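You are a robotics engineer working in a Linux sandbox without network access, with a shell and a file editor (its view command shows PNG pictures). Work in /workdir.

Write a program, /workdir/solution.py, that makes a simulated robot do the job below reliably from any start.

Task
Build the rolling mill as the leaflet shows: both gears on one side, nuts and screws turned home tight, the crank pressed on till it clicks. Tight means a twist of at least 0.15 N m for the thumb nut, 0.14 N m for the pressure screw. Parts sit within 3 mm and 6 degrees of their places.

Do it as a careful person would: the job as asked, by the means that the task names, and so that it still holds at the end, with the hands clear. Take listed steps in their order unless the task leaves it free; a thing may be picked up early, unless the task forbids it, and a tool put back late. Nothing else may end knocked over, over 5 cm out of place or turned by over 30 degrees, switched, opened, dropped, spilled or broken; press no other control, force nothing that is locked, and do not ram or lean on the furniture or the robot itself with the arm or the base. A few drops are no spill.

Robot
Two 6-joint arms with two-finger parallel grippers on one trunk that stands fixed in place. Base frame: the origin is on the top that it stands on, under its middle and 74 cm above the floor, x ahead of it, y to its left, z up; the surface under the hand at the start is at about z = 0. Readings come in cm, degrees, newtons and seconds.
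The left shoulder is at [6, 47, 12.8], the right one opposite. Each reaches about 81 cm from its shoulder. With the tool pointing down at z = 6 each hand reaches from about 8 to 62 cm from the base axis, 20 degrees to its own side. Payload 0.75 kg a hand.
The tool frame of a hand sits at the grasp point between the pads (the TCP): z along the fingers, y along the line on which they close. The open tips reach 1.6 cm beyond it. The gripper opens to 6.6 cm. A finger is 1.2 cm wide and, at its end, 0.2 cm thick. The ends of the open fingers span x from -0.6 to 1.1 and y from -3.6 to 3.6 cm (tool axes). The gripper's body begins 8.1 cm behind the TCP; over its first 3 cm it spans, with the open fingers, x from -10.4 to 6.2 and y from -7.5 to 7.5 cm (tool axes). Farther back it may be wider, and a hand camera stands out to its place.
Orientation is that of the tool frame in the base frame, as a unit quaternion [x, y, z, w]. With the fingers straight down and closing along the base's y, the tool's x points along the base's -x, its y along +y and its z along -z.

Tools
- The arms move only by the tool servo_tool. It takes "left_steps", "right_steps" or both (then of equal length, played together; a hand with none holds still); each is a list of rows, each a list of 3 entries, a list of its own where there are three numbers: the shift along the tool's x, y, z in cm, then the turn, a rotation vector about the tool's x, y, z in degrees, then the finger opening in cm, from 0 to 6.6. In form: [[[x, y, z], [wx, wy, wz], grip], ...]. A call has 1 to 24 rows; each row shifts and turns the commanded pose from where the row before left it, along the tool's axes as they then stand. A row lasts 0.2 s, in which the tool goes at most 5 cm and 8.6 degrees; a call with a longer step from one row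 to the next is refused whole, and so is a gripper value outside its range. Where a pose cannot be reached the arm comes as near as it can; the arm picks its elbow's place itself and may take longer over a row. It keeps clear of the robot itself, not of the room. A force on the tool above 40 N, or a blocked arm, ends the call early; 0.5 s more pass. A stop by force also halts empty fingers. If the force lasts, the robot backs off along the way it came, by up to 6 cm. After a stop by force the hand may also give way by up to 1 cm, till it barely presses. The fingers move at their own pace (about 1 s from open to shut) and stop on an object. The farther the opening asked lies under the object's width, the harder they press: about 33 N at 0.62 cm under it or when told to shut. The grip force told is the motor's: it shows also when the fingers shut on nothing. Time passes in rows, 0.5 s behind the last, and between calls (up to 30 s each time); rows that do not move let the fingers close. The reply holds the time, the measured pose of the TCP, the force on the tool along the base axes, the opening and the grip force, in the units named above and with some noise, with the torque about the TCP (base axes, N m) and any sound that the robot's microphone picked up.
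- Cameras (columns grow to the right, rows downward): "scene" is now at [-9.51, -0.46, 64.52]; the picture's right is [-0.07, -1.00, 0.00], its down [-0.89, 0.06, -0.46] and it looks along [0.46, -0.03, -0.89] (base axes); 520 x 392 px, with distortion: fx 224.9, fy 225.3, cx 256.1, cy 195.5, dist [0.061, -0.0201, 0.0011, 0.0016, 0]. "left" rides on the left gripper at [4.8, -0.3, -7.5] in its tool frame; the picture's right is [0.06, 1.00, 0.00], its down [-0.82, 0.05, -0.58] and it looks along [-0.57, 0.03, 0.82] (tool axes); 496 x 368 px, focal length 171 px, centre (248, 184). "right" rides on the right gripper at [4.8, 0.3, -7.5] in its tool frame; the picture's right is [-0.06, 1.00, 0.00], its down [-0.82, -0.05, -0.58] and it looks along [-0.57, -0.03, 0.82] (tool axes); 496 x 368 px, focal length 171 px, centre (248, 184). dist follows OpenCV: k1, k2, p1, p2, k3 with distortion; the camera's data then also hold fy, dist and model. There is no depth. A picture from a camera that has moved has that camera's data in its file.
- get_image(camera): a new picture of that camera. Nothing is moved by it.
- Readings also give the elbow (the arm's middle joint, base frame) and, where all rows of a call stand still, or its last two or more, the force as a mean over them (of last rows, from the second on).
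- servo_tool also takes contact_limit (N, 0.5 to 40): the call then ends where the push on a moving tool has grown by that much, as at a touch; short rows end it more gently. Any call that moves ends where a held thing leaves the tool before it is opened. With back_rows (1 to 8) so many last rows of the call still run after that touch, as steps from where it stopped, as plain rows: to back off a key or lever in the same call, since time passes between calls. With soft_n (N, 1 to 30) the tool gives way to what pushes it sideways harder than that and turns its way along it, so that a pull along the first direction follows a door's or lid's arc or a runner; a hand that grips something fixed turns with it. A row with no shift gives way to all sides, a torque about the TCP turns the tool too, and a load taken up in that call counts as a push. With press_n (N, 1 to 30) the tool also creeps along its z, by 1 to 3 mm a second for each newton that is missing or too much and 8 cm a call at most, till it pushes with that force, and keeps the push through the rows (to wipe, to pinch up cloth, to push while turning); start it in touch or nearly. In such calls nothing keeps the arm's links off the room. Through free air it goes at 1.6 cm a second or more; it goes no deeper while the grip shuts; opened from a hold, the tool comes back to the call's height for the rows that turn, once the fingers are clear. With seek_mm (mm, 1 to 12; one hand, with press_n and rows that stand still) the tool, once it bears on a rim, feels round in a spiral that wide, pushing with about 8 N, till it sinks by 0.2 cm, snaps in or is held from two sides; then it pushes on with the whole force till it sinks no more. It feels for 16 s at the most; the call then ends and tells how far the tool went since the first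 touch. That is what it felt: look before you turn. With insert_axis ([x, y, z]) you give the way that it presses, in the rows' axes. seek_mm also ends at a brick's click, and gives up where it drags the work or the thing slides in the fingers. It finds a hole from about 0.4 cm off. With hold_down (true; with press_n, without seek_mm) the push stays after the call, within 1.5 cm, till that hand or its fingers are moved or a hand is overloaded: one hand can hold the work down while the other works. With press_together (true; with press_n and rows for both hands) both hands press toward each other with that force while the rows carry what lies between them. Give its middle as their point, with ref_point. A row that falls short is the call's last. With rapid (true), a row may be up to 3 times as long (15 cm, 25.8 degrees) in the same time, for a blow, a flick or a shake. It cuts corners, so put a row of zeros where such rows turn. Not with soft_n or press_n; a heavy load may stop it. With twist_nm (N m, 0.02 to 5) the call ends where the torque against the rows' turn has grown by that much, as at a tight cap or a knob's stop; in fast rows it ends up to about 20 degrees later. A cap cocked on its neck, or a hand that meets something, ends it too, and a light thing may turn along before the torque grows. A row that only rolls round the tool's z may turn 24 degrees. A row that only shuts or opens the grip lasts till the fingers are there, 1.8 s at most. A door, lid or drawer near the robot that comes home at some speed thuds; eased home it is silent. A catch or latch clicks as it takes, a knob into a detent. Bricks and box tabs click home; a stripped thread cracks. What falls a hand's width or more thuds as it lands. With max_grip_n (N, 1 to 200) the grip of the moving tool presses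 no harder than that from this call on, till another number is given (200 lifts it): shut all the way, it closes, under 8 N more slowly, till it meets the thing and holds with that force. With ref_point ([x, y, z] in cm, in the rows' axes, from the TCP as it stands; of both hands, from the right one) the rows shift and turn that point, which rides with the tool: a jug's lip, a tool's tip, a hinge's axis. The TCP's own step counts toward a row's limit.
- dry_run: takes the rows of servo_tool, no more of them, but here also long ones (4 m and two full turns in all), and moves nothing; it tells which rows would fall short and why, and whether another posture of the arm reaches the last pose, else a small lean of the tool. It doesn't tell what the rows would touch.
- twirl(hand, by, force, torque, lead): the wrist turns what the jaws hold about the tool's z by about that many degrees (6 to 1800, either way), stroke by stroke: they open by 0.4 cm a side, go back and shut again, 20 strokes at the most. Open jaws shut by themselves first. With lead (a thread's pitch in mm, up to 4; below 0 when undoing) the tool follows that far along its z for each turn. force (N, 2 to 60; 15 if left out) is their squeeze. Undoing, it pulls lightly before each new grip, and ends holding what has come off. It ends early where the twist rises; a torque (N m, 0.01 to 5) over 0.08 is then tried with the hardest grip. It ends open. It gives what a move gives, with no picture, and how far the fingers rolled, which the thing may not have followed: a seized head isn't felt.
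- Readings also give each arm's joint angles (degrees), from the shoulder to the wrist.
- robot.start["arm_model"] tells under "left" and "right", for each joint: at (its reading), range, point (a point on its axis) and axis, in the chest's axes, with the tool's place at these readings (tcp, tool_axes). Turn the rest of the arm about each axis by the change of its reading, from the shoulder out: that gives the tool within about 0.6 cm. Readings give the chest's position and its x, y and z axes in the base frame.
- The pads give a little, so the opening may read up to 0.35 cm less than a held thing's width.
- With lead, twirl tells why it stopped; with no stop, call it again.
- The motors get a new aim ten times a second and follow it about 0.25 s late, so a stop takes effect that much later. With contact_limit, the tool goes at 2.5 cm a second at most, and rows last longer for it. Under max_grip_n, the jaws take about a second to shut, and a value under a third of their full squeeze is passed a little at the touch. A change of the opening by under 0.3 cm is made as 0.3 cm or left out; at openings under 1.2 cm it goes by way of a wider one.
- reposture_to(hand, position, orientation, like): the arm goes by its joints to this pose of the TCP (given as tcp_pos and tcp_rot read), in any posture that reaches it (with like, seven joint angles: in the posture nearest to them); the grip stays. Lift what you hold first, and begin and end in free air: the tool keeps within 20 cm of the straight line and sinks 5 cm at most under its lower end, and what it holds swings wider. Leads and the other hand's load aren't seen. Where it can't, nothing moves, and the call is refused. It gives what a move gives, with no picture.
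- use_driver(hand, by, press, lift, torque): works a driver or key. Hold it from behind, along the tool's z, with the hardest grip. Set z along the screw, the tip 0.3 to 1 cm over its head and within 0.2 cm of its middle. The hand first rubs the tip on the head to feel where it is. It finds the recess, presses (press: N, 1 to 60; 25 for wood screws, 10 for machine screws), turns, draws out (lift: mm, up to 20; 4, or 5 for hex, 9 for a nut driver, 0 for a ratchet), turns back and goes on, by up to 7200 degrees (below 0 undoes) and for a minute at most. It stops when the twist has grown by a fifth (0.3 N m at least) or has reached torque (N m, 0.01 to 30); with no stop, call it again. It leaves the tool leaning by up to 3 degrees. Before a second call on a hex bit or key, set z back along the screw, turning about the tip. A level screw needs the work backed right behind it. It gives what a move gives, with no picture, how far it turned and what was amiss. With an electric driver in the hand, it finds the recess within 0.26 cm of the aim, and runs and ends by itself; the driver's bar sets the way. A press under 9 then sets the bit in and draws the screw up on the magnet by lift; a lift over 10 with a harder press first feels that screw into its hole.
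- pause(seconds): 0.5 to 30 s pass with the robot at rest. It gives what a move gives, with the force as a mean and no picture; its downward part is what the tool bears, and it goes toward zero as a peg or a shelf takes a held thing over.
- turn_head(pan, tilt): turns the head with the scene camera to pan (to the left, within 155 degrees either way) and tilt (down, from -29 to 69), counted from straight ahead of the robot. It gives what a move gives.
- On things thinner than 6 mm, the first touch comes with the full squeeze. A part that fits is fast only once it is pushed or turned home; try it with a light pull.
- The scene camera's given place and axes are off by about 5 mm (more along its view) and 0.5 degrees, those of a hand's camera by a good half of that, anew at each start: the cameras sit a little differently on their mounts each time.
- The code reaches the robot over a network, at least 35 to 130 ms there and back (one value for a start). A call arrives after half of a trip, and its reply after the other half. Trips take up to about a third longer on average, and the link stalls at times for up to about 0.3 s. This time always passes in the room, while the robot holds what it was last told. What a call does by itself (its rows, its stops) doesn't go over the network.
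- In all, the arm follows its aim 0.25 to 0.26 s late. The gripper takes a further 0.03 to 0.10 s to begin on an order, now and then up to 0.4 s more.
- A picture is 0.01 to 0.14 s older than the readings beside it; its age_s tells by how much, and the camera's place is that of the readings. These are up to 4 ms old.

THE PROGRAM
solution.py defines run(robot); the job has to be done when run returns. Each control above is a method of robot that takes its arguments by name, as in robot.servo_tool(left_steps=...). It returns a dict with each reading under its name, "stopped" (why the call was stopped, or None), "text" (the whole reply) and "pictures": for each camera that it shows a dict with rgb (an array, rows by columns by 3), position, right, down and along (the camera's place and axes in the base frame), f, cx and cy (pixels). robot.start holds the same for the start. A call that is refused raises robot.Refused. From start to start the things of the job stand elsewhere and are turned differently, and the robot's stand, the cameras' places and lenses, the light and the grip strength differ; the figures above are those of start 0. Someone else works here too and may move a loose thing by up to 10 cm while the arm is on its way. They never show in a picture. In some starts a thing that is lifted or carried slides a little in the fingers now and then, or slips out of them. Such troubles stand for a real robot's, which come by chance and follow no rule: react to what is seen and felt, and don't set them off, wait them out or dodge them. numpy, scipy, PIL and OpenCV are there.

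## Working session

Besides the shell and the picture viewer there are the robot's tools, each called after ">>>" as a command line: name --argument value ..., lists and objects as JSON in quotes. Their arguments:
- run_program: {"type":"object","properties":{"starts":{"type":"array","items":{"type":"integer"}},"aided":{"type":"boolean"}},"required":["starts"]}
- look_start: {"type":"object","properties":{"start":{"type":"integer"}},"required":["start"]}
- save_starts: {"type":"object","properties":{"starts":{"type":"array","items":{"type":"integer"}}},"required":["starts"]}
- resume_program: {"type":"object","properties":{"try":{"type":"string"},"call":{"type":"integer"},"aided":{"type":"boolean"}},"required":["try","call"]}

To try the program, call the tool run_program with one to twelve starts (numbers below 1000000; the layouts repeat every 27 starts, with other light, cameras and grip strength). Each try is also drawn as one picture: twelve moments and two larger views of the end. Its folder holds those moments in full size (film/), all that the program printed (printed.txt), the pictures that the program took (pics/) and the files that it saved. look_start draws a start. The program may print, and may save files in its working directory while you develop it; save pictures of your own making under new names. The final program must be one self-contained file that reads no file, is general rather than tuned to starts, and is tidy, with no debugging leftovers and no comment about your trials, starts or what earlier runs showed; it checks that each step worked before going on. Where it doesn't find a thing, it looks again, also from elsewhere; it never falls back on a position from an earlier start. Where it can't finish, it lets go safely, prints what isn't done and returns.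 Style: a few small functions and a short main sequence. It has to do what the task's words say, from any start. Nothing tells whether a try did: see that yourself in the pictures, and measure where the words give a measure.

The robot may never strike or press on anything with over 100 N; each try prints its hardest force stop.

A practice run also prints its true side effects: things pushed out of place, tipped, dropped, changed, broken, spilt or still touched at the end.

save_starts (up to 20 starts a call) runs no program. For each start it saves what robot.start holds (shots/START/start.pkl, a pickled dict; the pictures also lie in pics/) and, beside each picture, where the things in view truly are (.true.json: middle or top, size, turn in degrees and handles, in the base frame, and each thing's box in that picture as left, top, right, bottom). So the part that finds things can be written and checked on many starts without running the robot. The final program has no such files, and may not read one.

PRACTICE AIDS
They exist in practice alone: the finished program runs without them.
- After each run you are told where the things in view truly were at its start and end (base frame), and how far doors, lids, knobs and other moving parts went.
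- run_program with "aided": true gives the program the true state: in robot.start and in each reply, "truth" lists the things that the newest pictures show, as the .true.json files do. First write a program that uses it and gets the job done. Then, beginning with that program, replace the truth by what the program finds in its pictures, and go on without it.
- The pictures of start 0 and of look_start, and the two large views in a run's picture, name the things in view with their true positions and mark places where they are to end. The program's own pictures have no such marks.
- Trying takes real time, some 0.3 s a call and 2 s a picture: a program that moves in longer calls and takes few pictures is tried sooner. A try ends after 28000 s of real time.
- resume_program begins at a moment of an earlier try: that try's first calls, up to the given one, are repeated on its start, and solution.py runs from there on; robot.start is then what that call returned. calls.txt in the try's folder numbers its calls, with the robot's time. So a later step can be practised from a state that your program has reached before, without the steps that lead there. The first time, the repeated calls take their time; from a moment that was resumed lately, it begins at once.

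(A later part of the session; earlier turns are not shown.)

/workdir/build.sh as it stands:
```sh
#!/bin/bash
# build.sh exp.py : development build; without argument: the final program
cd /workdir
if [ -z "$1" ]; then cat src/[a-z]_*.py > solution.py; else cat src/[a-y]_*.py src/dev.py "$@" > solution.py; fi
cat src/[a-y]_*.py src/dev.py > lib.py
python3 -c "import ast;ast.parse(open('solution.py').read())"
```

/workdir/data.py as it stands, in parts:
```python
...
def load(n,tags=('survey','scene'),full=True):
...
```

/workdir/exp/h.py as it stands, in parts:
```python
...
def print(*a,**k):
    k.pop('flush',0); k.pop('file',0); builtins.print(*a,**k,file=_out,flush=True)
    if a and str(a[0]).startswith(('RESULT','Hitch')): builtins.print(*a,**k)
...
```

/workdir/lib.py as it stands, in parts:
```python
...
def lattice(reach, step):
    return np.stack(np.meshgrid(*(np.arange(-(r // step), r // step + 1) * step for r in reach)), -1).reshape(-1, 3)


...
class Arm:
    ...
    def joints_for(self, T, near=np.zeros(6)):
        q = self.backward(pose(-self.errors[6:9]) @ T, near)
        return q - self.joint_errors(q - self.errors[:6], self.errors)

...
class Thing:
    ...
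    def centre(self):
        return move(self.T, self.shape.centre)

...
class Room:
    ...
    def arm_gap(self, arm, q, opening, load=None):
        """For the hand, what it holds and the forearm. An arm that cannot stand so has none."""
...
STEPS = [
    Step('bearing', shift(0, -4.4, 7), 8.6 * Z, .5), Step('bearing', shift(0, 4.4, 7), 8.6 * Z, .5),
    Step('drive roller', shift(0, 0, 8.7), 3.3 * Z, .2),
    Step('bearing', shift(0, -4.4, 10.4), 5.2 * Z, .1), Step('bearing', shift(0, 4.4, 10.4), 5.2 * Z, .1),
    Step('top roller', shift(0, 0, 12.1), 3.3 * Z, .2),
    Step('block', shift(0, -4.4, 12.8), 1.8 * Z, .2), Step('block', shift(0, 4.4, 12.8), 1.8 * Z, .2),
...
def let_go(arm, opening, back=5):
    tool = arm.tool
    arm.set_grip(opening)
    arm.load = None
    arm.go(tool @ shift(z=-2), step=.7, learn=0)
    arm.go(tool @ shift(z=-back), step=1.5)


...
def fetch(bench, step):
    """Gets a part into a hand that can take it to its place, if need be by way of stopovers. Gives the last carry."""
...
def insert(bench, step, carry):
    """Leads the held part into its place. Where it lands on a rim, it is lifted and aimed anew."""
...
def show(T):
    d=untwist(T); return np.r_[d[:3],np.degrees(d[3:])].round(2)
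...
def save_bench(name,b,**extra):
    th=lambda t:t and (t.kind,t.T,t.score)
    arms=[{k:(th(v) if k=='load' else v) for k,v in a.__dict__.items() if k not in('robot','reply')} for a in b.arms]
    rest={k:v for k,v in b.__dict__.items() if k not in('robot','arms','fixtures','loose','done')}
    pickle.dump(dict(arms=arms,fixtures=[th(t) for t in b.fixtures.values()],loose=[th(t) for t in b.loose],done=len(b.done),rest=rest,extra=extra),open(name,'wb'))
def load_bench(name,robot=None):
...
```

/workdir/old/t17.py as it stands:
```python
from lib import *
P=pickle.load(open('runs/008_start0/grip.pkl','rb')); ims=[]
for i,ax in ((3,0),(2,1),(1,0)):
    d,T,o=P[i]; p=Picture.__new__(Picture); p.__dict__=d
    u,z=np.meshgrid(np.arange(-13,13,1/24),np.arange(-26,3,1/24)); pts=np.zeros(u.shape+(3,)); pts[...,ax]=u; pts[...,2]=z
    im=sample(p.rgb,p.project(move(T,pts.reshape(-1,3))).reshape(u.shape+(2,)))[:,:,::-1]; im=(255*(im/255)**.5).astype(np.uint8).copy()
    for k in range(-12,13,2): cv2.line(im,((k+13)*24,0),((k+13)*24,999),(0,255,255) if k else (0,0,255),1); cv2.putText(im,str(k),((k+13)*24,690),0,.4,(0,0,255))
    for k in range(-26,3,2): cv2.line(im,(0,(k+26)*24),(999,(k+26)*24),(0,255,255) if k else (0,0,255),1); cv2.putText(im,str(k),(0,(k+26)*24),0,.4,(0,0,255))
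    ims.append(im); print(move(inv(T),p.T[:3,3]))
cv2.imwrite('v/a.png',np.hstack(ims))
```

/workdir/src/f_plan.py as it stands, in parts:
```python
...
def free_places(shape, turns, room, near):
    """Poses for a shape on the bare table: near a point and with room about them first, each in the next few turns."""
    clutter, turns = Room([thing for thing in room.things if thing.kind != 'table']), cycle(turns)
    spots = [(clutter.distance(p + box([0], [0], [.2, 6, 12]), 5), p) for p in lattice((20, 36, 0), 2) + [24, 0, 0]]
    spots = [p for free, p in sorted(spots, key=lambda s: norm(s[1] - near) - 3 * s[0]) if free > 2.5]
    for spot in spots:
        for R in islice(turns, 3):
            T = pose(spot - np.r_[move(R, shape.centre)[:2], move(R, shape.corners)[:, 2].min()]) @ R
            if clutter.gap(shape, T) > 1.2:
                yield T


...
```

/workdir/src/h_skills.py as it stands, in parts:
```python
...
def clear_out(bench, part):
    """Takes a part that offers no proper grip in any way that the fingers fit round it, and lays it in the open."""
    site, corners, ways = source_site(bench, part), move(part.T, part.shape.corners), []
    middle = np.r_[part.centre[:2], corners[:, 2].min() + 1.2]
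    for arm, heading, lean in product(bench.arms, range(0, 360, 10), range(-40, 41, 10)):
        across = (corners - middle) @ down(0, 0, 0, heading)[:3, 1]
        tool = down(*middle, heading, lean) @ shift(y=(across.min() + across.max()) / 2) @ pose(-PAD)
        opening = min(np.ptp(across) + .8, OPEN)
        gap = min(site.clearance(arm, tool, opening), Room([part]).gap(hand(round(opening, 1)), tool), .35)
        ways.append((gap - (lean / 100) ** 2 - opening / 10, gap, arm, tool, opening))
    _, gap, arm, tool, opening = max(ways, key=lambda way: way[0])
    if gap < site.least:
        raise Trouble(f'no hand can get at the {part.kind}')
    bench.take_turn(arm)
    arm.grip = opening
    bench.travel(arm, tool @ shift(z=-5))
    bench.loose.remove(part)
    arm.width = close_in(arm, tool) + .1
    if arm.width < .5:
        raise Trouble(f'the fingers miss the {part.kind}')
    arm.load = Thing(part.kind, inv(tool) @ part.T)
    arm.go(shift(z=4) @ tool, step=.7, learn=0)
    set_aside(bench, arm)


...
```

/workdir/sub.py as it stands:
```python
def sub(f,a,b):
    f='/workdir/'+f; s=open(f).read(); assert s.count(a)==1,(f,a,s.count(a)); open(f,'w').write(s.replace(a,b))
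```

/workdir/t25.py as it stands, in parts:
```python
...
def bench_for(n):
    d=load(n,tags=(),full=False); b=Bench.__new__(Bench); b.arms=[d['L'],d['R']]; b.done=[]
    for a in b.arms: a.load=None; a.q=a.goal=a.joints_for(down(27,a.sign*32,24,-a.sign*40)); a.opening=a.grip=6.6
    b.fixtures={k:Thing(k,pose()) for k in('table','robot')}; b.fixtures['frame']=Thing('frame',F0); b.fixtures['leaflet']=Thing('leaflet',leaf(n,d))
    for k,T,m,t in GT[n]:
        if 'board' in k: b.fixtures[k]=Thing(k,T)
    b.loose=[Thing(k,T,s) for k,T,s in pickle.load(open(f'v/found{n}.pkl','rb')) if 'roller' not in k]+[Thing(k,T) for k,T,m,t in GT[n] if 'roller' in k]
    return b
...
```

```bash
cd /workdir; cat src/i_fasten.py src/y_main.py src/z_run.py src/dev.py exp/h.py exp/full.py; cat sub.py
```

```text
# ---------------------------------------------------------------- checking and fastening

def seat(bench, step, sights):
    """How far out of its place a part stands in these sights, and how clearly it shows."""
    frame, shape, out = bench.frame, SHAPES[step.kind], unit(step.out)
    for picture, seen in sights:
        picture.T = frame.T @ inv(seen) @ picture.T
    pictures, along = [picture for picture, _ in sights], frame.T @ axes(step.place[:3, 3], out, X)
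    sway, tries = (.2, 40) if step.kind == 'crank' else (1e-4, 1)
    guesses = [frame.T @ pose(out * h) @ step.place @ twist(np.r_[0, 0, 0, RNG.normal(0, sway, 3)])
               for h in np.arange(0, norm(step.out), .4) for _ in range(tries)]
    T, _ = best_pose(pictures, shape, guesses, np.zeros((1, 3)), 22, spread=(.05, .05, .3, sway, sway, sway),
                     others=[frame] + bench.built()[:-1], pivot=along)
    return (inv(along) @ T)[2, 3], contrast(pictures, shape, T)


def inspect(bench, step):
    """Looks at a place from the side and from above. Tells whether the part is in it."""
    arm = bench.arm_near((bench.frame.T @ step.place)[:3, 3])
    arm.grip = OPEN
    sights = [sight(bench, arm, step, picture) for picture in bench.views(arm, bench.frame_views(arm)[1:4])]
    height, clearness = seat(bench, step, sights)
    return clearness > .25 and height < (1.4 if step.kind == 'crank' else step.rest + .35)


KNOBS = {'nut': (2.2, 2.35), 'screw': (3., 6.5)}  # the knob's width and the tool's height over the part's place


def regrip(bench, arm, step, roll, offset=(0, 0, 0)):
    """Opens, rolls the wrist back and shuts on the knob. Gives the part's height."""
    width, up = KNOBS[step.kind]
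    arm.set_grip(width + 1.6)
    arm.roll(roll - np.degrees(arm.goal[5]))
    picture, frame = sight(bench, arm, step, arm.look())
    tool = axes(move(frame @ step.place, up * Z), -Z, arm.tool[:3, 1]) @ pose(offset)
    if norm(arm.offset(tool) * [1, 1, .6]) > .15:
        arm.aim_at(tool, -Z, .07)
    arm.set_grip(0, max_grip_n=200)
    if not arm.holds(width):
        raise Trouble(f'the {step.kind} is not between the fingers')
    return seat(bench, step, [(picture, frame)])[0]


def snug(bench, arm, step):
    """A short stroke with the knob deep in the pads. Gives the highest twist."""
    across = bench.frame.T @ down(*step.place[:3, 3], heading=12)
    regrip(bench, arm, step, np.degrees(arm.joints_for(across)[5]), (-PAD[0], 0, .35))
    slack, highest = arm.twist(), 0
    for _ in range(10):
        if highest < .32:
            arm.roll(2.5)
            highest = max(highest, arm.twist() - slack)
    return highest


def screw_home(bench, step):
    """Turns a nut or screw down, stroke by stroke, and pulls it tight."""
    (width, up), place = KNOBS[step.kind], (bench.frame.T @ step.place)[:3, 3]
    arm = bench.arm_near(place)
    arm.grip = width + 1.6
    bench.take_turn(arm)
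    bench.travel(arm, down(*place + (up + 3) * Z, -arm.sign * 60))
    for _ in range(12):
        height = regrip(bench, arm, step, -165)
        if not arm.roll(330, 14, twist_nm=.15) and height < .35:
            break
    else:
        raise Trouble(f'the {step.kind} does not come home')
    twists = [snug(bench, arm, step)]
    while len(twists) < 3 and twists[-1] < .28:
        twists.append(snug(bench, arm, step))
    let_go(arm, width + 1.6)
    if twists[-1] < .18:
        raise Trouble(f'the {step.kind} is not tight')


def set_fingertips(bench, arm, point, way):
    """Brings the shut fingertips up to a point, leaning so as to push along `way`. Gives that pose."""
    poses = [axes(point - .45 * way, slope * way - Z, side * np.cross(way, Z)) @ pose(-TIP)
             for slope in (.7, 1, .5) for side in (1, -1)]
    room = bench.room(arm)
    tool = max(poses, key=lambda T: min(1.5, room.arm_gap(arm, arm.joints_for(pose(-2 * way) @ T), 0)))
    arm.grip = 0
    bench.travel(arm, pose(-3 * way) @ tool)
    arm.go(pose(-1.5 * way) @ tool, step=.7)
    arm.go(pose(-.6 * way) @ tool, step=.4)
    return tool


def press_home(bench, holder, home):
    """One hand presses the crank on while the other backs the gear at the shaft's far end. Tells whether it clicks."""
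    backer, way = next(arm for arm in bench.arms if arm is not holder), bench.frame.T[:3, 1]
    ways = {backer: -way, holder: way}
    tools = {backer: set_fingertips(bench, backer, move(bench.frame.T, (0, 7.3, 8.65)), -way), holder: home}
    leads, shaft, rocking = {backer: .6 * way, holder: 0 * way}, bench.frame.T @ shift(z=8.65), cycle([3, 6, 9, 6, 3, 0])
    for _ in range(80):
        arm = backer if backer.offset(tools[backer]) @ way > 0 else holder
        push = -ways[arm] @ arm.reply[arm.side + '_force']
        if arm is holder and push > 24:
            tools[holder] = shaft @ turn(y=next(rocking)) @ inv(shaft) @ home
        astray = np.cross(way, np.cross(arm.offset(tools[arm]), way))
        leads[arm] += .15 * (push < 34) * ways[arm] - np.clip(.5 * astray, -.15, .15)
        stopped = not arm.go(pose(leads[arm]) @ tools[arm], learn=0)
        for each in bench.arms:
            each.note(arm.reply)
        clicked = any(sound in arm.reply['text'] for sound in ('snap', 'click'))
        if clicked or stopped:
            break
    for share, back in ((.5, 0), (0, .4)):
        for arm in (holder, backer):
            arm.go(pose(share * leads[arm] - back * ways[arm]) @ tools[arm], step=.7, learn=0)
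    for arm in [backer] if clicked else bench.arms:
        arm.go(pose(-3 * ways[arm]) @ tools[arm], step=.7, learn=0)
    return clicked


# ---------------------------------------------------------------- the job

def clear_hands(bench):
    """Lays down whatever the hands hold and takes them out of the way."""
    for arm in bench.arms:
        if arm.load:
            set_aside(bench, arm)
        elif arm.grip < arm.opening - .3:
            let_go(arm, arm.opening + 1.2)
    for arm in sorted(bench.arms, key=lambda arm: -arm.tool[2, 3]):
        bench.park(arm)


def prepare(bench, again):
    clear_hands(bench)
    bench.overview()
    for arm in bench.arms:
        bench.calibrate(arm)
    bench.survey([thing.centre for kind, thing in bench.fixtures.items() if 'board' in kind])


def assemble(bench, again, number):
    step, before, after = STEPS[number], STEPS[:number], STEPS[:number + 1]
    bench.done = after
    if not (again and inspect(bench, step)):
        bench.done = before
        carry = fetch(bench, step)
        insert(bench, step, carry)
        let_go(carry.arm, carry.arm.width + .8)
        bench.done = after
        if not inspect(bench, step):
            raise Trouble(f'the {step.kind} is not in its place')
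    if step.kind in KNOBS:
        screw_home(bench, step)


def fit_crank(bench, again):
    """A loose crank slides off its shaft, so it stays in the hand till it has clicked."""
    if len(bench.done) < len(STEPS):
        carry = fetch(bench, STEPS[-1])
        if not press_home(bench, carry.arm, insert(bench, STEPS[-1], carry)):
            raise Trouble('the crank does not click')
        bench.done = STEPS
        let_go(carry.arm, carry.arm.width + .8, back=2)


def persist(bench, action, *details):
    """Tries something several times. In between, the hands are cleared and the table is looked over anew."""
    for attempt in range(8):
        try:
            if attempt:
                clear_hands(bench)
                bench.overview()
            return action(bench, attempt > 0, *details)
        except (Trouble, bench.robot.Refused) as trouble:
            print('Hitch:', trouble)
    raise Trouble('too many hitches')


def run(robot):
    bench = Bench(robot)
    try:
        persist(bench, prepare)
        for number in range(len(STEPS) - 1):
            persist(bench, assemble, number)
        persist(bench, fit_crank)
        print('The mill is built.')
    except Trouble:
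        print('Not done:', ', '.join(step.kind for step in STEPS[len(bench.done):]))
    try:
        persist(bench, lambda bench, again: clear_hands(bench))
    except Trouble:
        print('Not done: the hands are not parked')

# ================================================================ development helpers
import pickle, time, os
np.set_printoptions(suppress=True, linewidth=200, precision=2)
def show(T):
    d=untwist(T); return np.r_[d[:3],np.degrees(d[3:])].round(2)
def draw(pic,items=(),scale=3,crop=None,gamma=0.7,others=()):
    im=(255*(pic.rgb[:,:,::-1]/255.)**gamma).astype(np.uint8); im=cv2.resize(im,None,fx=scale,fy=scale,interpolation=cv2.INTER_CUBIC); U=[]
    for i,(shape,T) in enumerate(items):
        shape=SHAPES[shape] if isinstance(shape,str) else shape
        _,uv,n,rim=pic.outline(shape,T,others); U.append(uv)
        for u in uv: cv2.circle(im,tuple(np.round(((u+.5)*scale-.5)*16).astype(int)),10,[(0,0,255),(0,255,0),(255,0,255),(255,255,0)][i%4],-1,cv2.LINE_AA,4)
    if crop is True:
        U=U[0]; lo,hi=(U.min(0),U.max(0)) if len(U) else (np.zeros(2),np.ones(2)*50)
        crop=np.r_[lo-20,hi+20].clip(0)
    if crop is not None:
        c=(np.array(crop)*scale).astype(int); im=im[c[1]:c[3],c[0]:c[2]]
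    return cv2.rotate(im,cv2.ROTATE_180) if not pic.dist.any() else im
def tile(ims,out,cols=4,size=400,tall=None):
    R=[]; tall=tall or size
    for im in ims:
        s=min(size/im.shape[1],tall/im.shape[0]); x=cv2.resize(im,None,fx=s,fy=s,interpolation=cv2.INTER_AREA)[:tall,:size]; t=np.zeros((tall,size,3),np.uint8); t[:x.shape[0],:x.shape[1]]=x; R.append(t)
    while len(R)%cols: R.append(np.zeros((tall,size,3),np.uint8))
    cv2.imwrite(out,np.vstack([np.hstack(R[i:i+cols]) for i in range(0,len(R),cols)]))
def save_arms(name,*arms,**extra):
    pickle.dump(([{k:v for k,v in a.__dict__.items() if k not in('robot','reply')} for a in arms],extra),open(name,'wb'))
def load_arms(name,robot):
    states,extra=pickle.load(open(name,'rb')); arms=[]
    for s in states:
        a=Arm.__new__(Arm); a.__dict__.update(s); a.robot=robot; arms.append(a)
    return arms,extra
class Counter:
    def __init__(s,robot): s.r=robot; s.n=0; s.start=robot.start; s.Refused=robot.Refused; s.truth=robot.start.get('truth')
    def __getattr__(s,name):
        f=getattr(s.r,name)
        def g(**k):
            s.n+=1; r=f(**k)
            if r.get('truth'): s.truth=r['truth']
            return r
        return g
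def said(r):
    return ' | '.join(l for l in r['text'].split('\n') if not l.startswith(('left_','right_','chest','head pan','t:')) and 'joints allow' not in l)[:600]
F0=shift(17.5,2,0)
def save_bench(name,b,**extra):
    th=lambda t:t and (t.kind,t.T,t.score)
    arms=[{k:(th(v) if k=='load' else v) for k,v in a.__dict__.items() if k not in('robot','reply')} for a in b.arms]
    rest={k:v for k,v in b.__dict__.items() if k not in('robot','arms','fixtures','loose','done')}
    pickle.dump(dict(arms=arms,fixtures=[th(t) for t in b.fixtures.values()],loose=[th(t) for t in b.loose],done=len(b.done),rest=rest,extra=extra),open(name,'wb'))
def load_bench(name,robot=None):
    s=pickle.load(open(name,'rb')); b=Bench.__new__(Bench); b.robot=robot; b.arms=[]
    for d in s['arms']:
        a=Arm.__new__(Arm); a.__dict__.update(d); a.robot=robot; a.load=a.load and Thing(*a.load); b.arms.append(a)
        if robot: a.note(robot.start)
    b.fixtures={t[0]:Thing(*t) for t in s['fixtures']}; b.loose=[Thing(*t) for t in s['loose']]; b.done=STEPS[:s['done']]; b.__dict__.update(s['rest']); b.extra=s['extra']
    b.__dict__.setdefault('last_seen',{})
    for a in b.arms: a.last_seen=b.last_seen
    return b
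# ---- harness: logging wrappers
LOG=[]; STATE={}
def now(): return f"[{STATE['robot'].n} t{STATE['robot'].t:.0f} cpu{time.process_time():.0f}]"
class Spy(Counter):
    t=0
    def __getattr__(s,name):
        f=getattr(s.r,name)
        def g(**k):
            s.n+=1; r=f(**k); s.t=r.get('t',s.t)
            if r.get('truth'): s.truth=r['truth']
            x=said(r) if name!='get_image' else ''
            if r.get('stopped') or any(w in x for w in('sound','heard','short','click','thud','crack','snap')): print('   !',now(),name,r.get('stopped'),x[:330])
            return r
        return g
def wrap(owner,name,before=None,after=None):
    f=owner[name] if isinstance(owner,dict) else getattr(owner,name)
    def g(*a,**k):
        if before: before(*a,**k)
        try: r=f(*a,**k)
        except Trouble as e: print('   TROUBLE in',name,now(),e); raise
        if after: after(r,*a,**k)
        return r
    if isinstance(owner,dict): owner[name]=g
    else: setattr(owner,name,g)
G_=globals()
NAMES={'bearing':'bronze bearing','block':'pressure block','bridge':'mill bridge','nut':'thumb nut','screw':'pressure screw','crank':'mill crank','frame':'mill frame'}
def true_near(c,kind):
    L=STATE['robot'].truth or []; L=L['things'] if isinstance(L,dict) else L
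    return min((t for t in L if t['name']==NAMES.get(kind,kind)),key=lambda t:norm(t['centre']-c),default=None)
def lean_(T): return angle(T[:3,2],-Z)
def note(items,tag): LOG[-1].setdefault('items',[]).extend([(k,np.array(T)) for k,T in items]); LOG[-1]['tag']=tag
def logpic(p,a):
    LOG.append(dict(n=STATE['robot'].n,side=a.side,jpg=cv2.imencode('.jpg',p.rgb,[1,97,cv2.IMWRITE_JPEG_SAMPLING_FACTOR,cv2.IMWRITE_JPEG_SAMPLING_FACTOR_444])[1],T=p.T,tool=p.tool,q=p.q,f=p.f,c=p.c,opening=a.opening,wood=a.wood,mount=a.mount,tag='',truth=STATE['robot'].truth,step=len(STATE['bench'].done) if 'bench' in STATE else -1))
wrap(Arm,'look',after=logpic)
wrap(Arm,'aim_at',after=lambda r,a,T,*x:print('   aimed',now(),a.offset(T)))
wrap(Bench,'overview',after=lambda r,b:print('overview',now(),*[f'{k} {show(t.T)[[0,1,5]]} {t.score:.2f}' for k,t in b.fixtures.items() if k in FIXTURES]))
wrap(Bench,'calibrate',after=lambda r,b,a:print('calibrated',now(),a.side,len(a.sightings),np.degrees(a.errors[:6]).round(1),a.errors[6:9]))
wrap(Bench,'survey',after=lambda r,b,p:print('survey',now(),*[f'{t.kind[:3]}{t.centre.round(1)}{t.score:.2f}' for t in b.loose]))
def _ex(r,b,a,t): print('  examined',now(),a.side,t.kind,t.centre,'up',t.T[2,:3],round(t.score,2),len(r)); note([(t.kind,t.T)],'examine')
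wrap(Bench,'examine',after=_ex)
def _pk(b,c,t,p): print('  pick',now(),c.arm.side,t.kind,'lean %.0f>%.0f cost %.1f'%(lean_(c.start.T@c.grip.G),lean_(c.end.T@c.grip.G),c.cost),'to',c.end.T[:3,3])
wrap(G_,'pick',before=_pk,after=lambda r,b,c,t,p:print('   picked',now(),c.arm.opening,'vs plan',show(c.grip.G@c.arm.load.T)))
def _ml0(a,p): STATE['G']=a.load.T.copy()
def _ml1(r,a,p):
    d=show(inv(STATE['G'])@a.load.T); note([(a.load.kind,p.tool@a.load.T)],'load')
    T=p.tool@a.load.T; t=true_near(move(T,a.load.shape.centre),a.load.kind)
    print('   load',now(),'moved',d,'est',move(T,a.load.shape.centre),'tilt %.1f'%angle(T[:3,2],Z),*(['TRUE',t['centre'],t['tilt'],t['yaw']] if t else []))
wrap(G_,'measure_load',_ml0,_ml1)
def _sg(r,b,a,st,p):
    r=r[1]; STATE['F']=r; STATE['step']=st; note([('bridged frame' if st.kind in ('nut','screw','crank') else 'frame',r)],'sight')
    if a.load or r is b.frame.T: print('   sight',now(),'top',show(inv(F0@shift(z=15))@r@shift(z=15)),*(['FRAME MOVED',show(b.frame.T)] if r is b.frame.T else []))
wrap(G_,'sight',after=_sg)
wrap(G_,'let_go',before=lambda a,*x,**k:print('   let go',now(),a.load and show(inv(STATE.get('F',F0))@a.tool@a.load.T),a.reply[a.side+'_force']))
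def _ho(r,b,st,S):
    T=STATE['best']; t=true_near(move(T,SHAPES[st.kind].centre),st.kind); note([(st.kind,T)],'seat')
    print('   seat',now(),st.kind,len(S),'h%.2f c%.2f'%r,t and (t['centre'],t['yaw'],t['tilt']))
wrap(G_,'best_pose',after=lambda r,*a,**k:STATE.update(best=r[0]))
wrap(G_,'seat',after=_ho)
wrap(G_,'snug',after=lambda r,b,a,st:print('   snug',now(),round(r,3),a.reply[a.side+'_grip_force']))
wrap(G_,'clear_out',before=lambda b,p:print('  clear out',now(),p.kind,p.centre))
wrap(G_,'close_in',after=lambda r,a,T:print('   closed',now(),r,'lean %.0f'%lean_(T),'off',a.offset(T)))
wrap(G_,'set_aside',before=lambda b,a:print('  set aside',now(),a.side))
VERDICT=[]
def judge(r,b,st):
    fr=true_near(F0[:3,3],'frame'); F=shift(*fr['centre'][:2])@turn(z=(fr['yaw']+180)%180-90) if fr else F0
    c=move(F@st.place,SHAPES[st.kind].centre); t=true_near(c,st.kind); d=norm(t['centre']-c) if t else 99
    ok=d<(1.6 if st.kind=='crank' else 1. if st.kind in KNOBS else .5); print('   JUDGE %.2f'%d,r,'' if ok==r else 'WRONG')
    if ok!=r: VERDICT.append('(WRONG)')
wrap(G_,'inspect',after=judge)
_go=Arm.go
def go_(a,*p,**k):
    r=_go(a,*p,**k)
    if STATE.get('press') and k.get('learn')==0: 
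        t=None
        if a.load and STATE.get('watch'): a.look(); t=true_near(a.tool[:3,3],'crank')
        print('     press',now(),a.side,show(inv(STATE['bench'].frame.T)@a.tool@a.load.T) if a.load else move(inv(STATE['bench'].frame.T)@a.tool,TIP),a.reply[a.side+'_force'],a.opening,*([t['centre'],t['yaw'],t['tilt']] if t else []))
    elif STATE.get('inserting') and k.get('learn')==0 and a.load:
        F=inv(STATE['F']@pose(STATE['step'].place[:3,3])); print('     push',now(),(F@p[-1]@a.load.T)[:3,3],(F@a.tool@a.load.T)[:3,3],a.reply[a.side+'_force'])
    return r
Arm.go=go_
wrap(G_,'insert',before=lambda *a:STATE.update(inserting=1),after=lambda *a:STATE.update(inserting=0))
wrap(G_,'fetch',before=lambda *a:STATE.update(inserting=0))
wrap(G_,'set_fingertips',after=lambda r,b,a,*x:STATE.update(press=1))
def _as(r,b,again,k):
    st=STEPS[k]; STATE['press']=0
    f=true_near(F0[:3,3],'frame'); F=shift(*f['centre'][:2])@turn(z=(f['yaw']+180)%180-90) if f else F0
    c=move(F@st.place,SHAPES[st.kind].centre); t=true_near(c,st.kind); d=norm(t['centre']-c) if t else 99
    if k==13 and t: d=np.hypot(np.hypot(*(t['centre']-move(F,(0,0,8.65)))[::2])-3,t['centre'][1]-c[1]+.1)
    VERDICT.append(f"{st.kind[:2]}{'' if d<.35 else '!%.1f'%d}"); print('   TRUE',t and t['centre'],'off %.2f'%d,'frame',f and (f['centre'],f['yaw'],f['tilt'])); checkpoint(b)
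    if d>.6 and STATE.get('strict',True): raise SystemExit
wrap(G_,'assemble',after=_as)
def _fc(r,b,again): b.robot.pause(seconds=3); b.arms[1].look(); _as(r,b,again,13)
wrap(G_,'fit_crank',after=_fc)
wrap(G_,'prepare',after=lambda r,b,a:checkpoint(b))
def _ch(b):
    if STATE['robot'].n>3: checkpoint(b,'trouble'); VERDICT.append('(h)'); STATE['inserting']=STATE['press']=0
    if VERDICT[-4:]==['(h)']*4: raise SystemExit
wrap(G_,'clear_hands',before=_ch)
def full(robot,resume=None,first=None,upto=14):
    import traceback,resource
    b=start(robot,resume); b.__dict__.setdefault('last_seen',{})
    try:
        if not resume: persist(b,prepare)
        for k in range(len(b.done) if first is None else first,upto): persist(b,assemble,k) if k<13 else persist(b,fit_crank)
        for a in b.arms: b.park(a)
    except SystemExit: pass
    except Trouble as e: print('RESULT gave up',e)
    except Exception: traceback.print_exc(file=sys.stdout); checkpoint(b,'crash')
    finish(); print('RESULT',now(),*VERDICT,resource.getrusage(0).ru_maxrss//1024,'MB')
import sys,builtins
_out=open('log.txt','w')
def print(*a,**k):
    k.pop('flush',0); k.pop('file',0); builtins.print(*a,**k,file=_out,flush=True)
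    if a and str(a[0]).startswith(('RESULT','Hitch')): builtins.print(*a,**k)
def start(robot,resume=None):
    robot=STATE['robot']=Spy(robot)
    if resume:
        b=load_bench('/workdir/runs/'+resume,robot); robot.n=b.extra['n']
    else: b=Bench(robot)
    STATE['bench']=b; return b
def checkpoint(b,name=None):
    n=STATE['robot'].n; save_bench(f'c{n}.pkl',b,n=n); print('== checkpoint',name or len(b.done),now(),flush=True)
def finish(): pickle.dump(LOG,open('log.pkl','wb'))
def run(robot): full(robot)
def sub(f,a,b):
    f='/workdir/'+f; s=open(f).read(); assert s.count(a)==1,(f,a,s.count(a)); open(f,'w').write(s.replace(a,b))
```

```bash
cd /workdir; cat > ed.py <<'EOF'
from sub import sub
sub('src/h_skills.py',"range(0, 360, 10), range(-40, 41, 10)):","range(0, 360, 10), range(-60, 61, 10)):")
EOF
python3 ed.py; ./build.sh exp/h.py exp/full.py; cat t60.py; cat t28.py; export OMP_NUM_THREADS=1 OPENBLAS_NUM_THREADS=1; (timeout 550 python3 t60.py "[103,129,131,110,115]" > v/t60.txt 2>&1 &) ; timeout 550 python3 t28.py "range(0,27,2)" > v/t28.txt 2>&1; cat v/t60.txt v/t28.txt
```

```text
from t28 import *
import t28
# a dropped part in a random place near the frame
for n in eval(sys.argv[1]):
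    rng=np.random.default_rng(n); b=bench_for(n%27); b.last_seen={}; LINE=t28.LINE=[]
    for a in b.arms: a.last_seen=b.last_seen
    k=rng.integers(14); st=STEPS[k]; b.done=STEPS[:k]; L=[]
    for s_ in STEPS[k+1:]:
        if s_.kind!=st.kind: L.append(next(t for t in b.loose if t.kind==s_.kind and t not in L))
    b.loose=L; s=SHAPES[st.kind]; ups=LOOKS[st.kind].ups; up=ups[rng.integers(len(ups))]; room=b.room(); sg=1 if st.kind in('bridge','drive roller','top roller') else -1
    if st.kind=='screw' and up[2]>0: up=X
    while True:
        R=turn(z=rng.uniform(0,360))@raised(up); xy=np.array([rng.uniform(7,30),2+sg*rng.uniform(-8,20)])
        z=1.4 if b.frame.holds([[*xy,.5]])[0] else .8 if any(t.holds([[*xy,.4]])[0] for t in b.fixtures.values()) else 0
        T=pose(np.r_[xy,z]-np.r_[move(R,s.centre)[:2],move(R,s.corners)[:,2].min()-.01])@R
        if room.gap(s,T)>0: break
    b.loose.append(Thing(st.kind,T)); t1=time.time()
    try: c=lib.fetch(b,st); lib.insert(b,st,c); let_go(c.arm,c.arm.width+.8)
    except Trouble as e: LINE.append(f'FAIL({e})')
    print(n,k,st.kind,up.round(1),move(T,s.centre).round(1),'z',z,*LINE,'%.0fs'%(time.time()-t1),flush=True)
# kinematic dry run of the whole pipeline
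from t25 import *
import lib, traceback
DIST=[0]
def follow(a,path,learn=1,**o):
    a.q=a.goal=a.aim=path[-1]; DIST[0]+=len(path)*.2+.6; return True
Arm.follow=follow
def set_grip(a,o,**k): a.grip=float(np.clip(o,0,6.6)); a.opening=a.grip if o else W[0]
W=[2]; Bench.survey=lambda b,p:None; Arm.holds=lambda a,w:True; Arm.set_grip=set_grip; Arm.look=lambda a:namedtuple('P','side')(a.side); Arm.check_load=lambda a:None
lib.measure_load=lambda a,p:setattr(a,'opening',a.width) or True; lib.sight=lambda b,a,s,p:(None,b.frame.T); lib.contrast=lambda *a:1; lib.fit=lambda P,s,T,*a,**k:Fit(T,1,1)
lib.identify=lambda kind,P,spot,T:Thing(kind,T,1)
_pick=lib.pick
def pick_(b,c,t,p):
    LINE.append(f'{c.arm.side[0].upper()}{lean(c.start.T@c.grip.G):.0f}>{lean(c.end.T@c.grip.G):.0f}:{c.cost:.1f}'+(f'v{len(p)}' if len(p)<3 else '')); c.arm.opening=c.start.opening; _pick(b,c,t,p)
lib.pick=pick_
_sa=lib.set_aside
def sa_(b,a):
    LINE.append(f'OUT{a.side[0]}{lean(a.tool):.0f}'); k=a.load.kind; _sa(b,a); t=b.loose[-1]; up=max(LOOKS[k].ups+([-X,-Y] if k in('bearing','block') else []),key=lambda u:t.T[2,:3]@u); up=unit(t.T[2,:3]*(1-Z)) if k in('nut','screw') and not up[2] else up; w=np.cross(t.T[:3,:3]@up,Z); R=twist(np.r_[0,0,0,unit(w)*np.radians(angle(t.T[:3,:3]@up,Z))])@pose(R=t.T[:3,:3]); s=t.shape; t.T=pose(np.r_[t.centre[:2],0]-np.r_[move(R,s.centre)[:2],move(R,s.corners)[:,2].min()])@R; LINE.append('@%.0f,%.0f'%tuple(t.centre[:2]))
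lib.set_aside=sa_
if __name__=='__main__':
  for n in eval(sys.argv[1]):
    b=bench_for(n); b.last_seen={}; LINE=[]; DIST[0]=0
    for a in b.arms: a.last_seen=b.last_seen
    if len(sys.argv)>3: k=int(sys.argv[3]); b.done=STEPS[:k]; b.loose=[t for t in b.loose if t.kind in [s.kind for s in STEPS[k:]]]
    for st in STEPS[len(b.done):int(sys.argv[2]) if len(sys.argv)>2 else 99]:
        t1=time.time(); LINE.append('|'+st.kind[:2])
        try: c=lib.fetch(b,st); lib.insert(b,st,c); let_go(c.arm,c.arm.width+.8)
        except Trouble as e:
            fr=traceback.extract_tb(e.__traceback__); LINE.append(f'FAIL({e}; '+'>'.join(f'{f.name}' for f in fr[1:])+')'); save_bench(f'v/fail{n}_{len(b.done)}.pkl',b)
            for a in b.arms: a.load=None; a.q=a.goal=a.joints_for(down(27,a.sign*32,24,-a.sign*40))
            if b.missing(st.kind)==0: b.loose.remove(next(t for t in b.loose if t.kind==st.kind))
        b.done.append(st)
        if time.time()-t1>8: LINE.append(f'[{time.time()-t1:.0f}s]')
    print(n,*LINE,int(DIST[0]),flush=True)
103 7 block [-0. -0. -1.] [ 11.2 -14.1   1.9] z 0.8 OUTr10 @28,-8 OUTr0 @34,-26 R60>30:18.6 L30>60:5.2 L0>0:0.6 34s
129 7 block [-0. -0. -1.] [28.1  2.   1.1] z 0 R40>50:21.6 L40>50:4.5 L0>0:0.6 8s
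131 6 block [0. 1. 0.] [ 23.1 -10.2   1.4] z 0 R40>50:16.3 R10>10:1.2 6s
110 8 bridge [1. 0. 0.] [23.4  8.1  5. ] z 1.4 OUTl40 @28,18 OUTl0 @30,12 OUTl0 @30,8 OUTl0 @30,10 OUTl0 @28,14 OUTl0 @30,24 FAIL(no hand can bring the bridge to its place) 119s
115 8 bridge [1. 0. 0.] [12.   6.1  5. ] z 1.4 FAIL(no hand can get at the bridge) 14s
0 |be R1>0:0.4 |be R9>10:0.6 L0>0:0.3 |dr L7>0:1.1 |be R2>0:0.5 |be R1>0:0.7 L0>0:0.4 |to L3>0:0.3 |bl R1>0:0.7 |bl R1>0:1.3 L0>0:0.7 |br L0>0:0.8 |nu R9>10:1.1 |nu R1>0:3.9 L0>0:0.9 [33s] |sc R42>50:8.0 [42s] |sc R3>5:7.0 R40>50:5.5 [54s] |cr R20>30:2.3 855
2 |be R0>0:0.4 |be R9>10:0.6 L0>0:0.2 [10s] |dr L5>0:1.0 |be R1>0:0.4 |be R21>20:1.6 L0>0:0.2 |to L6>0:0.4 |bl R1>0:0.7 |bl R9>10:1.2 L0>0:0.6 |br L0>0:0.8 |nu R10>10:1.2 |nu R21>20:2.9 [10s] |sc R19>20:1.0 |sc R18>20:1.6 |cr R10>30:2.4 734
4 |be R1>0:0.3 |be R10>10:0.6 L0>0:0.3 [8s] |dr L4>0:1.0 |be R1>0:0.4 |be R9>10:0.8 L0>0:0.2 |to L5>0:0.4 |bl R0>0:0.7 |bl R20>20:2.2 L0>0:0.6 |br L1>0:0.8 |nu R8>10:1.1 |nu R19>20:2.6 |sc R18>20:1.0 |sc R18>20:1.7 |cr R19>30:2.2 758
6 |be R1>0:0.3 |be L17>0:0.8 |dr L3>0:1.0 |be R4>0:0.4 |be R10>10:2.0 L20>20:1.2 [9s] |to L7>0:0.5 |bl R1>0:0.8 |bl R18>30:3.5 L0>0:0.6 |br L1>0:1.0 |nu R10>10:1.2 |nu R3>0:1.7 FAIL(the right arm has no clear way; fetch>put_down>travel>plan_way) [34s] |sc R37>50:7.5 [31s] |sc R33>60:7.0 [54s] |cr R20>30:2.3 687
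8 |be R1>0:0.3 |be R1>0:0.6 L0>0:0.3 |dr L2>0:0.9 |be R1>0:0.4 |be R1>0:0.6 L0>0:0.3 |to L1>0:0.3 |bl R2>0:0.7 |bl R13>30:6.2 L0>0:0.6 |br L0>0:0.8 |nu R10>10:1.1 |nu R17>20:2.4 |sc R18>20:1.0 |sc R14>10:7.3 R40>50:5.6 [66s] |cr R19>30:2.2 775
```

```bash
cd /workdir; cat t25.py; cat > t63.py <<'EOF'
from t28 import *
b=load_bench('v/fail6_10.pkl')
a=b.arms[1]
print(show(a.tool),np.degrees(a.q),a.load.kind,show(a.load.T),a.opening,a.grip)
room=b.room(a)
print(room.arm_gap(a,a.q,max(a.opening,a.grip),a.load))
print([(t.kind,t.centre.round(1)) for t in b.loose])
EOF
export OMP_NUM_THREADS=1 OPENBLAS_NUM_THREADS=1; python3 t63.py
```

```text
# offline planning test
from t17 import *
import lib
def bench_for(n):
    d=load(n,tags=(),full=False); b=Bench.__new__(Bench); b.arms=[d['L'],d['R']]; b.done=[]
    for a in b.arms: a.load=None; a.q=a.goal=a.joints_for(down(27,a.sign*32,24,-a.sign*40)); a.opening=a.grip=6.6
    b.fixtures={k:Thing(k,pose()) for k in('table','robot')}; b.fixtures['frame']=Thing('frame',F0); b.fixtures['leaflet']=Thing('leaflet',leaf(n,d))
    for k,T,m,t in GT[n]:
        if 'board' in k: b.fixtures[k]=Thing(k,T)
    b.loose=[Thing(k,T,s) for k,T,s in pickle.load(open(f'v/found{n}.pkl','rb')) if 'roller' not in k]+[Thing(k,T) for k,T,m,t in GT[n] if 'roller' in k]
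    return b
def lean(T): return angle(T[:3,2],-Z)
def jump(b,a,T):
    w=plan_way(a,b.room(a),T,a.grip,a.load); a.q=a.goal=a.joints_for(T); return len(w)
if __name__=='__main__':
  for n in eval(sys.argv[1]):
    b=bench_for(n); o=[]; t0=time.time()
    for st in STEPS:
        parts=[t for t in b.loose if t.kind==st.kind]; s=st.kind[:2]; t1=time.time()
        try:
            for i in range(4):
                part,c,direct=choose(b,st,parts); b.loose.remove(part); a=c.arm
                s+=f' {a.side[0].upper()}{lean(c.start.T@c.grip.G):.0f}>{lean(c.end.T@c.grip.G):.0f}:{c.cost:.1f}'
                if direct: break
                parts=[Thing(st.kind,c.end.T)]; b.loose+=parts; s+=f'@{c.end.T[0,3]:.0f},{c.end.T[1,3]:.0f}'
        except Trouble as e: s+=' FAIL'
        b.done.append(st); o.append(s+(f' [{time.time()-t1:.0f}s]' if time.time()-t1>5 else ''))
    print(n,' | '.join(o),flush=True)
[   4.    -27.66    6.73  139.05 -113.51    3.94] [ 98.54 -19.67 143.51  -4.68  58.2   -2.57] nut [   0.37   -0.      1.98 -180.     -0.      0.  ] 2.2 0.0
2
[('crank', array([ 21.5, -29.1,   2. ])), ('screw', array([ 36.9, -27.5,   1.6])), ('screw', array([ 26. , -22.7,   1.2])), ('roller board', array([12.8, 26.3,  1.6]))]
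```

```bash
cd /workdir; cat > t63.py <<'EOF'
from t28 import *
import t28
t28.LINE=[]
_pw=lib.plan_way
def pw(arm,room,goal,opening,load):
    try: return _pw(arm,room,goal,opening,load)
    except Trouble:
        q=arm.joints_for(goal)
        print('start',show(arm.tool),np.degrees(arm.goal),room.arm_gap(arm,arm.goal,opening,load)); print('goal',show(goal),np.degrees(q),room.arm_gap(arm,q,opening,load))
        pickle.dump((goal,opening),open('v/pw.pkl','wb')); save_bench('v/pwb.pkl',b)
        raise
lib.plan_way=pw
b=bench_for(6); b.last_seen={}
for a in b.arms: a.last_seen=b.last_seen
for st in STEPS[:11]:
    t1=time.time()
    c=lib.fetch(b,st); lib.insert(b,st,c); let_go(c.arm,c.arm.width+.8); b.done.append(st)
print(t28.LINE)
EOF
export OMP_NUM_THREADS=1 OPENBLAS_NUM_THREADS=1; time python3 t63.py 2>&1 | tail -20
```

```text
start [   4.    -27.66    6.73  139.05 -113.51    3.94] [ 98.54 -19.67 143.51  -4.68  58.2   -2.57] 2
goal [  5.64   7.92   5.01 178.93  19.6   -0.  ] [  91.65   45.72   53.81   -3.04   80.4  -101.29] 0.7638590612672735
Traceback (most recent call last):
  File "/workdir/t63.py", line 17, in <module>
    c=lib.fetch(b,st); lib.insert(b,st,c); let_go(c.arm,c.arm.width+.8); b.done.append(st)
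  File "/workdir/lib.py", line 1291, in fetch
    parts = [put_down(bench, stopover.arm, stopover.end.T)]
             ~~~~~~~~^^^^^^^^^^^^^^^^^^^^^^^^^^^^^^^^^^^^^
  File "/workdir/lib.py", line 1216, in put_down
    bench.travel(arm, shift(z=3) @ T @ inv(arm.load.T))
    ~~~~~~~~~~~~^^^^^^^^^^^^^^^^^^^^^^^^^^^^^^^^^^^^^^^
  File "/workdir/lib.py", line 1042, in travel
    way = plan_way(arm, self.room(arm), goal, max(arm.opening, arm.grip), arm.load)
  File "/workdir/t63.py", line 6, in pw
    try: return _pw(arm,room,goal,opening,load)
                ~~~^^^^^^^^^^^^^^^^^^^^^^^^^^^^
  File "/workdir/lib.py", line 989, in plan_way
    raise Trouble(f'the {arm.side} arm has no clear way')
lib.Trouble: the right arm has no clear way
real	1m6.713s
user	1m6.447s
sys	0m0.105s
```

```bash
cd /workdir; cat > ed.py <<'EOF'
from sub import sub
sub('src/f_plan.py',"for p in lattice((20, 36, 0), 2) + [24, 0, 0]]","for p in lattice((18, 36, 0), 2) + [28, 0, 0]]")
EOF
python3 ed.py; ./build.sh exp/h.py exp/full.py; cp -r src old/src_048
```

```text
(no output)
```

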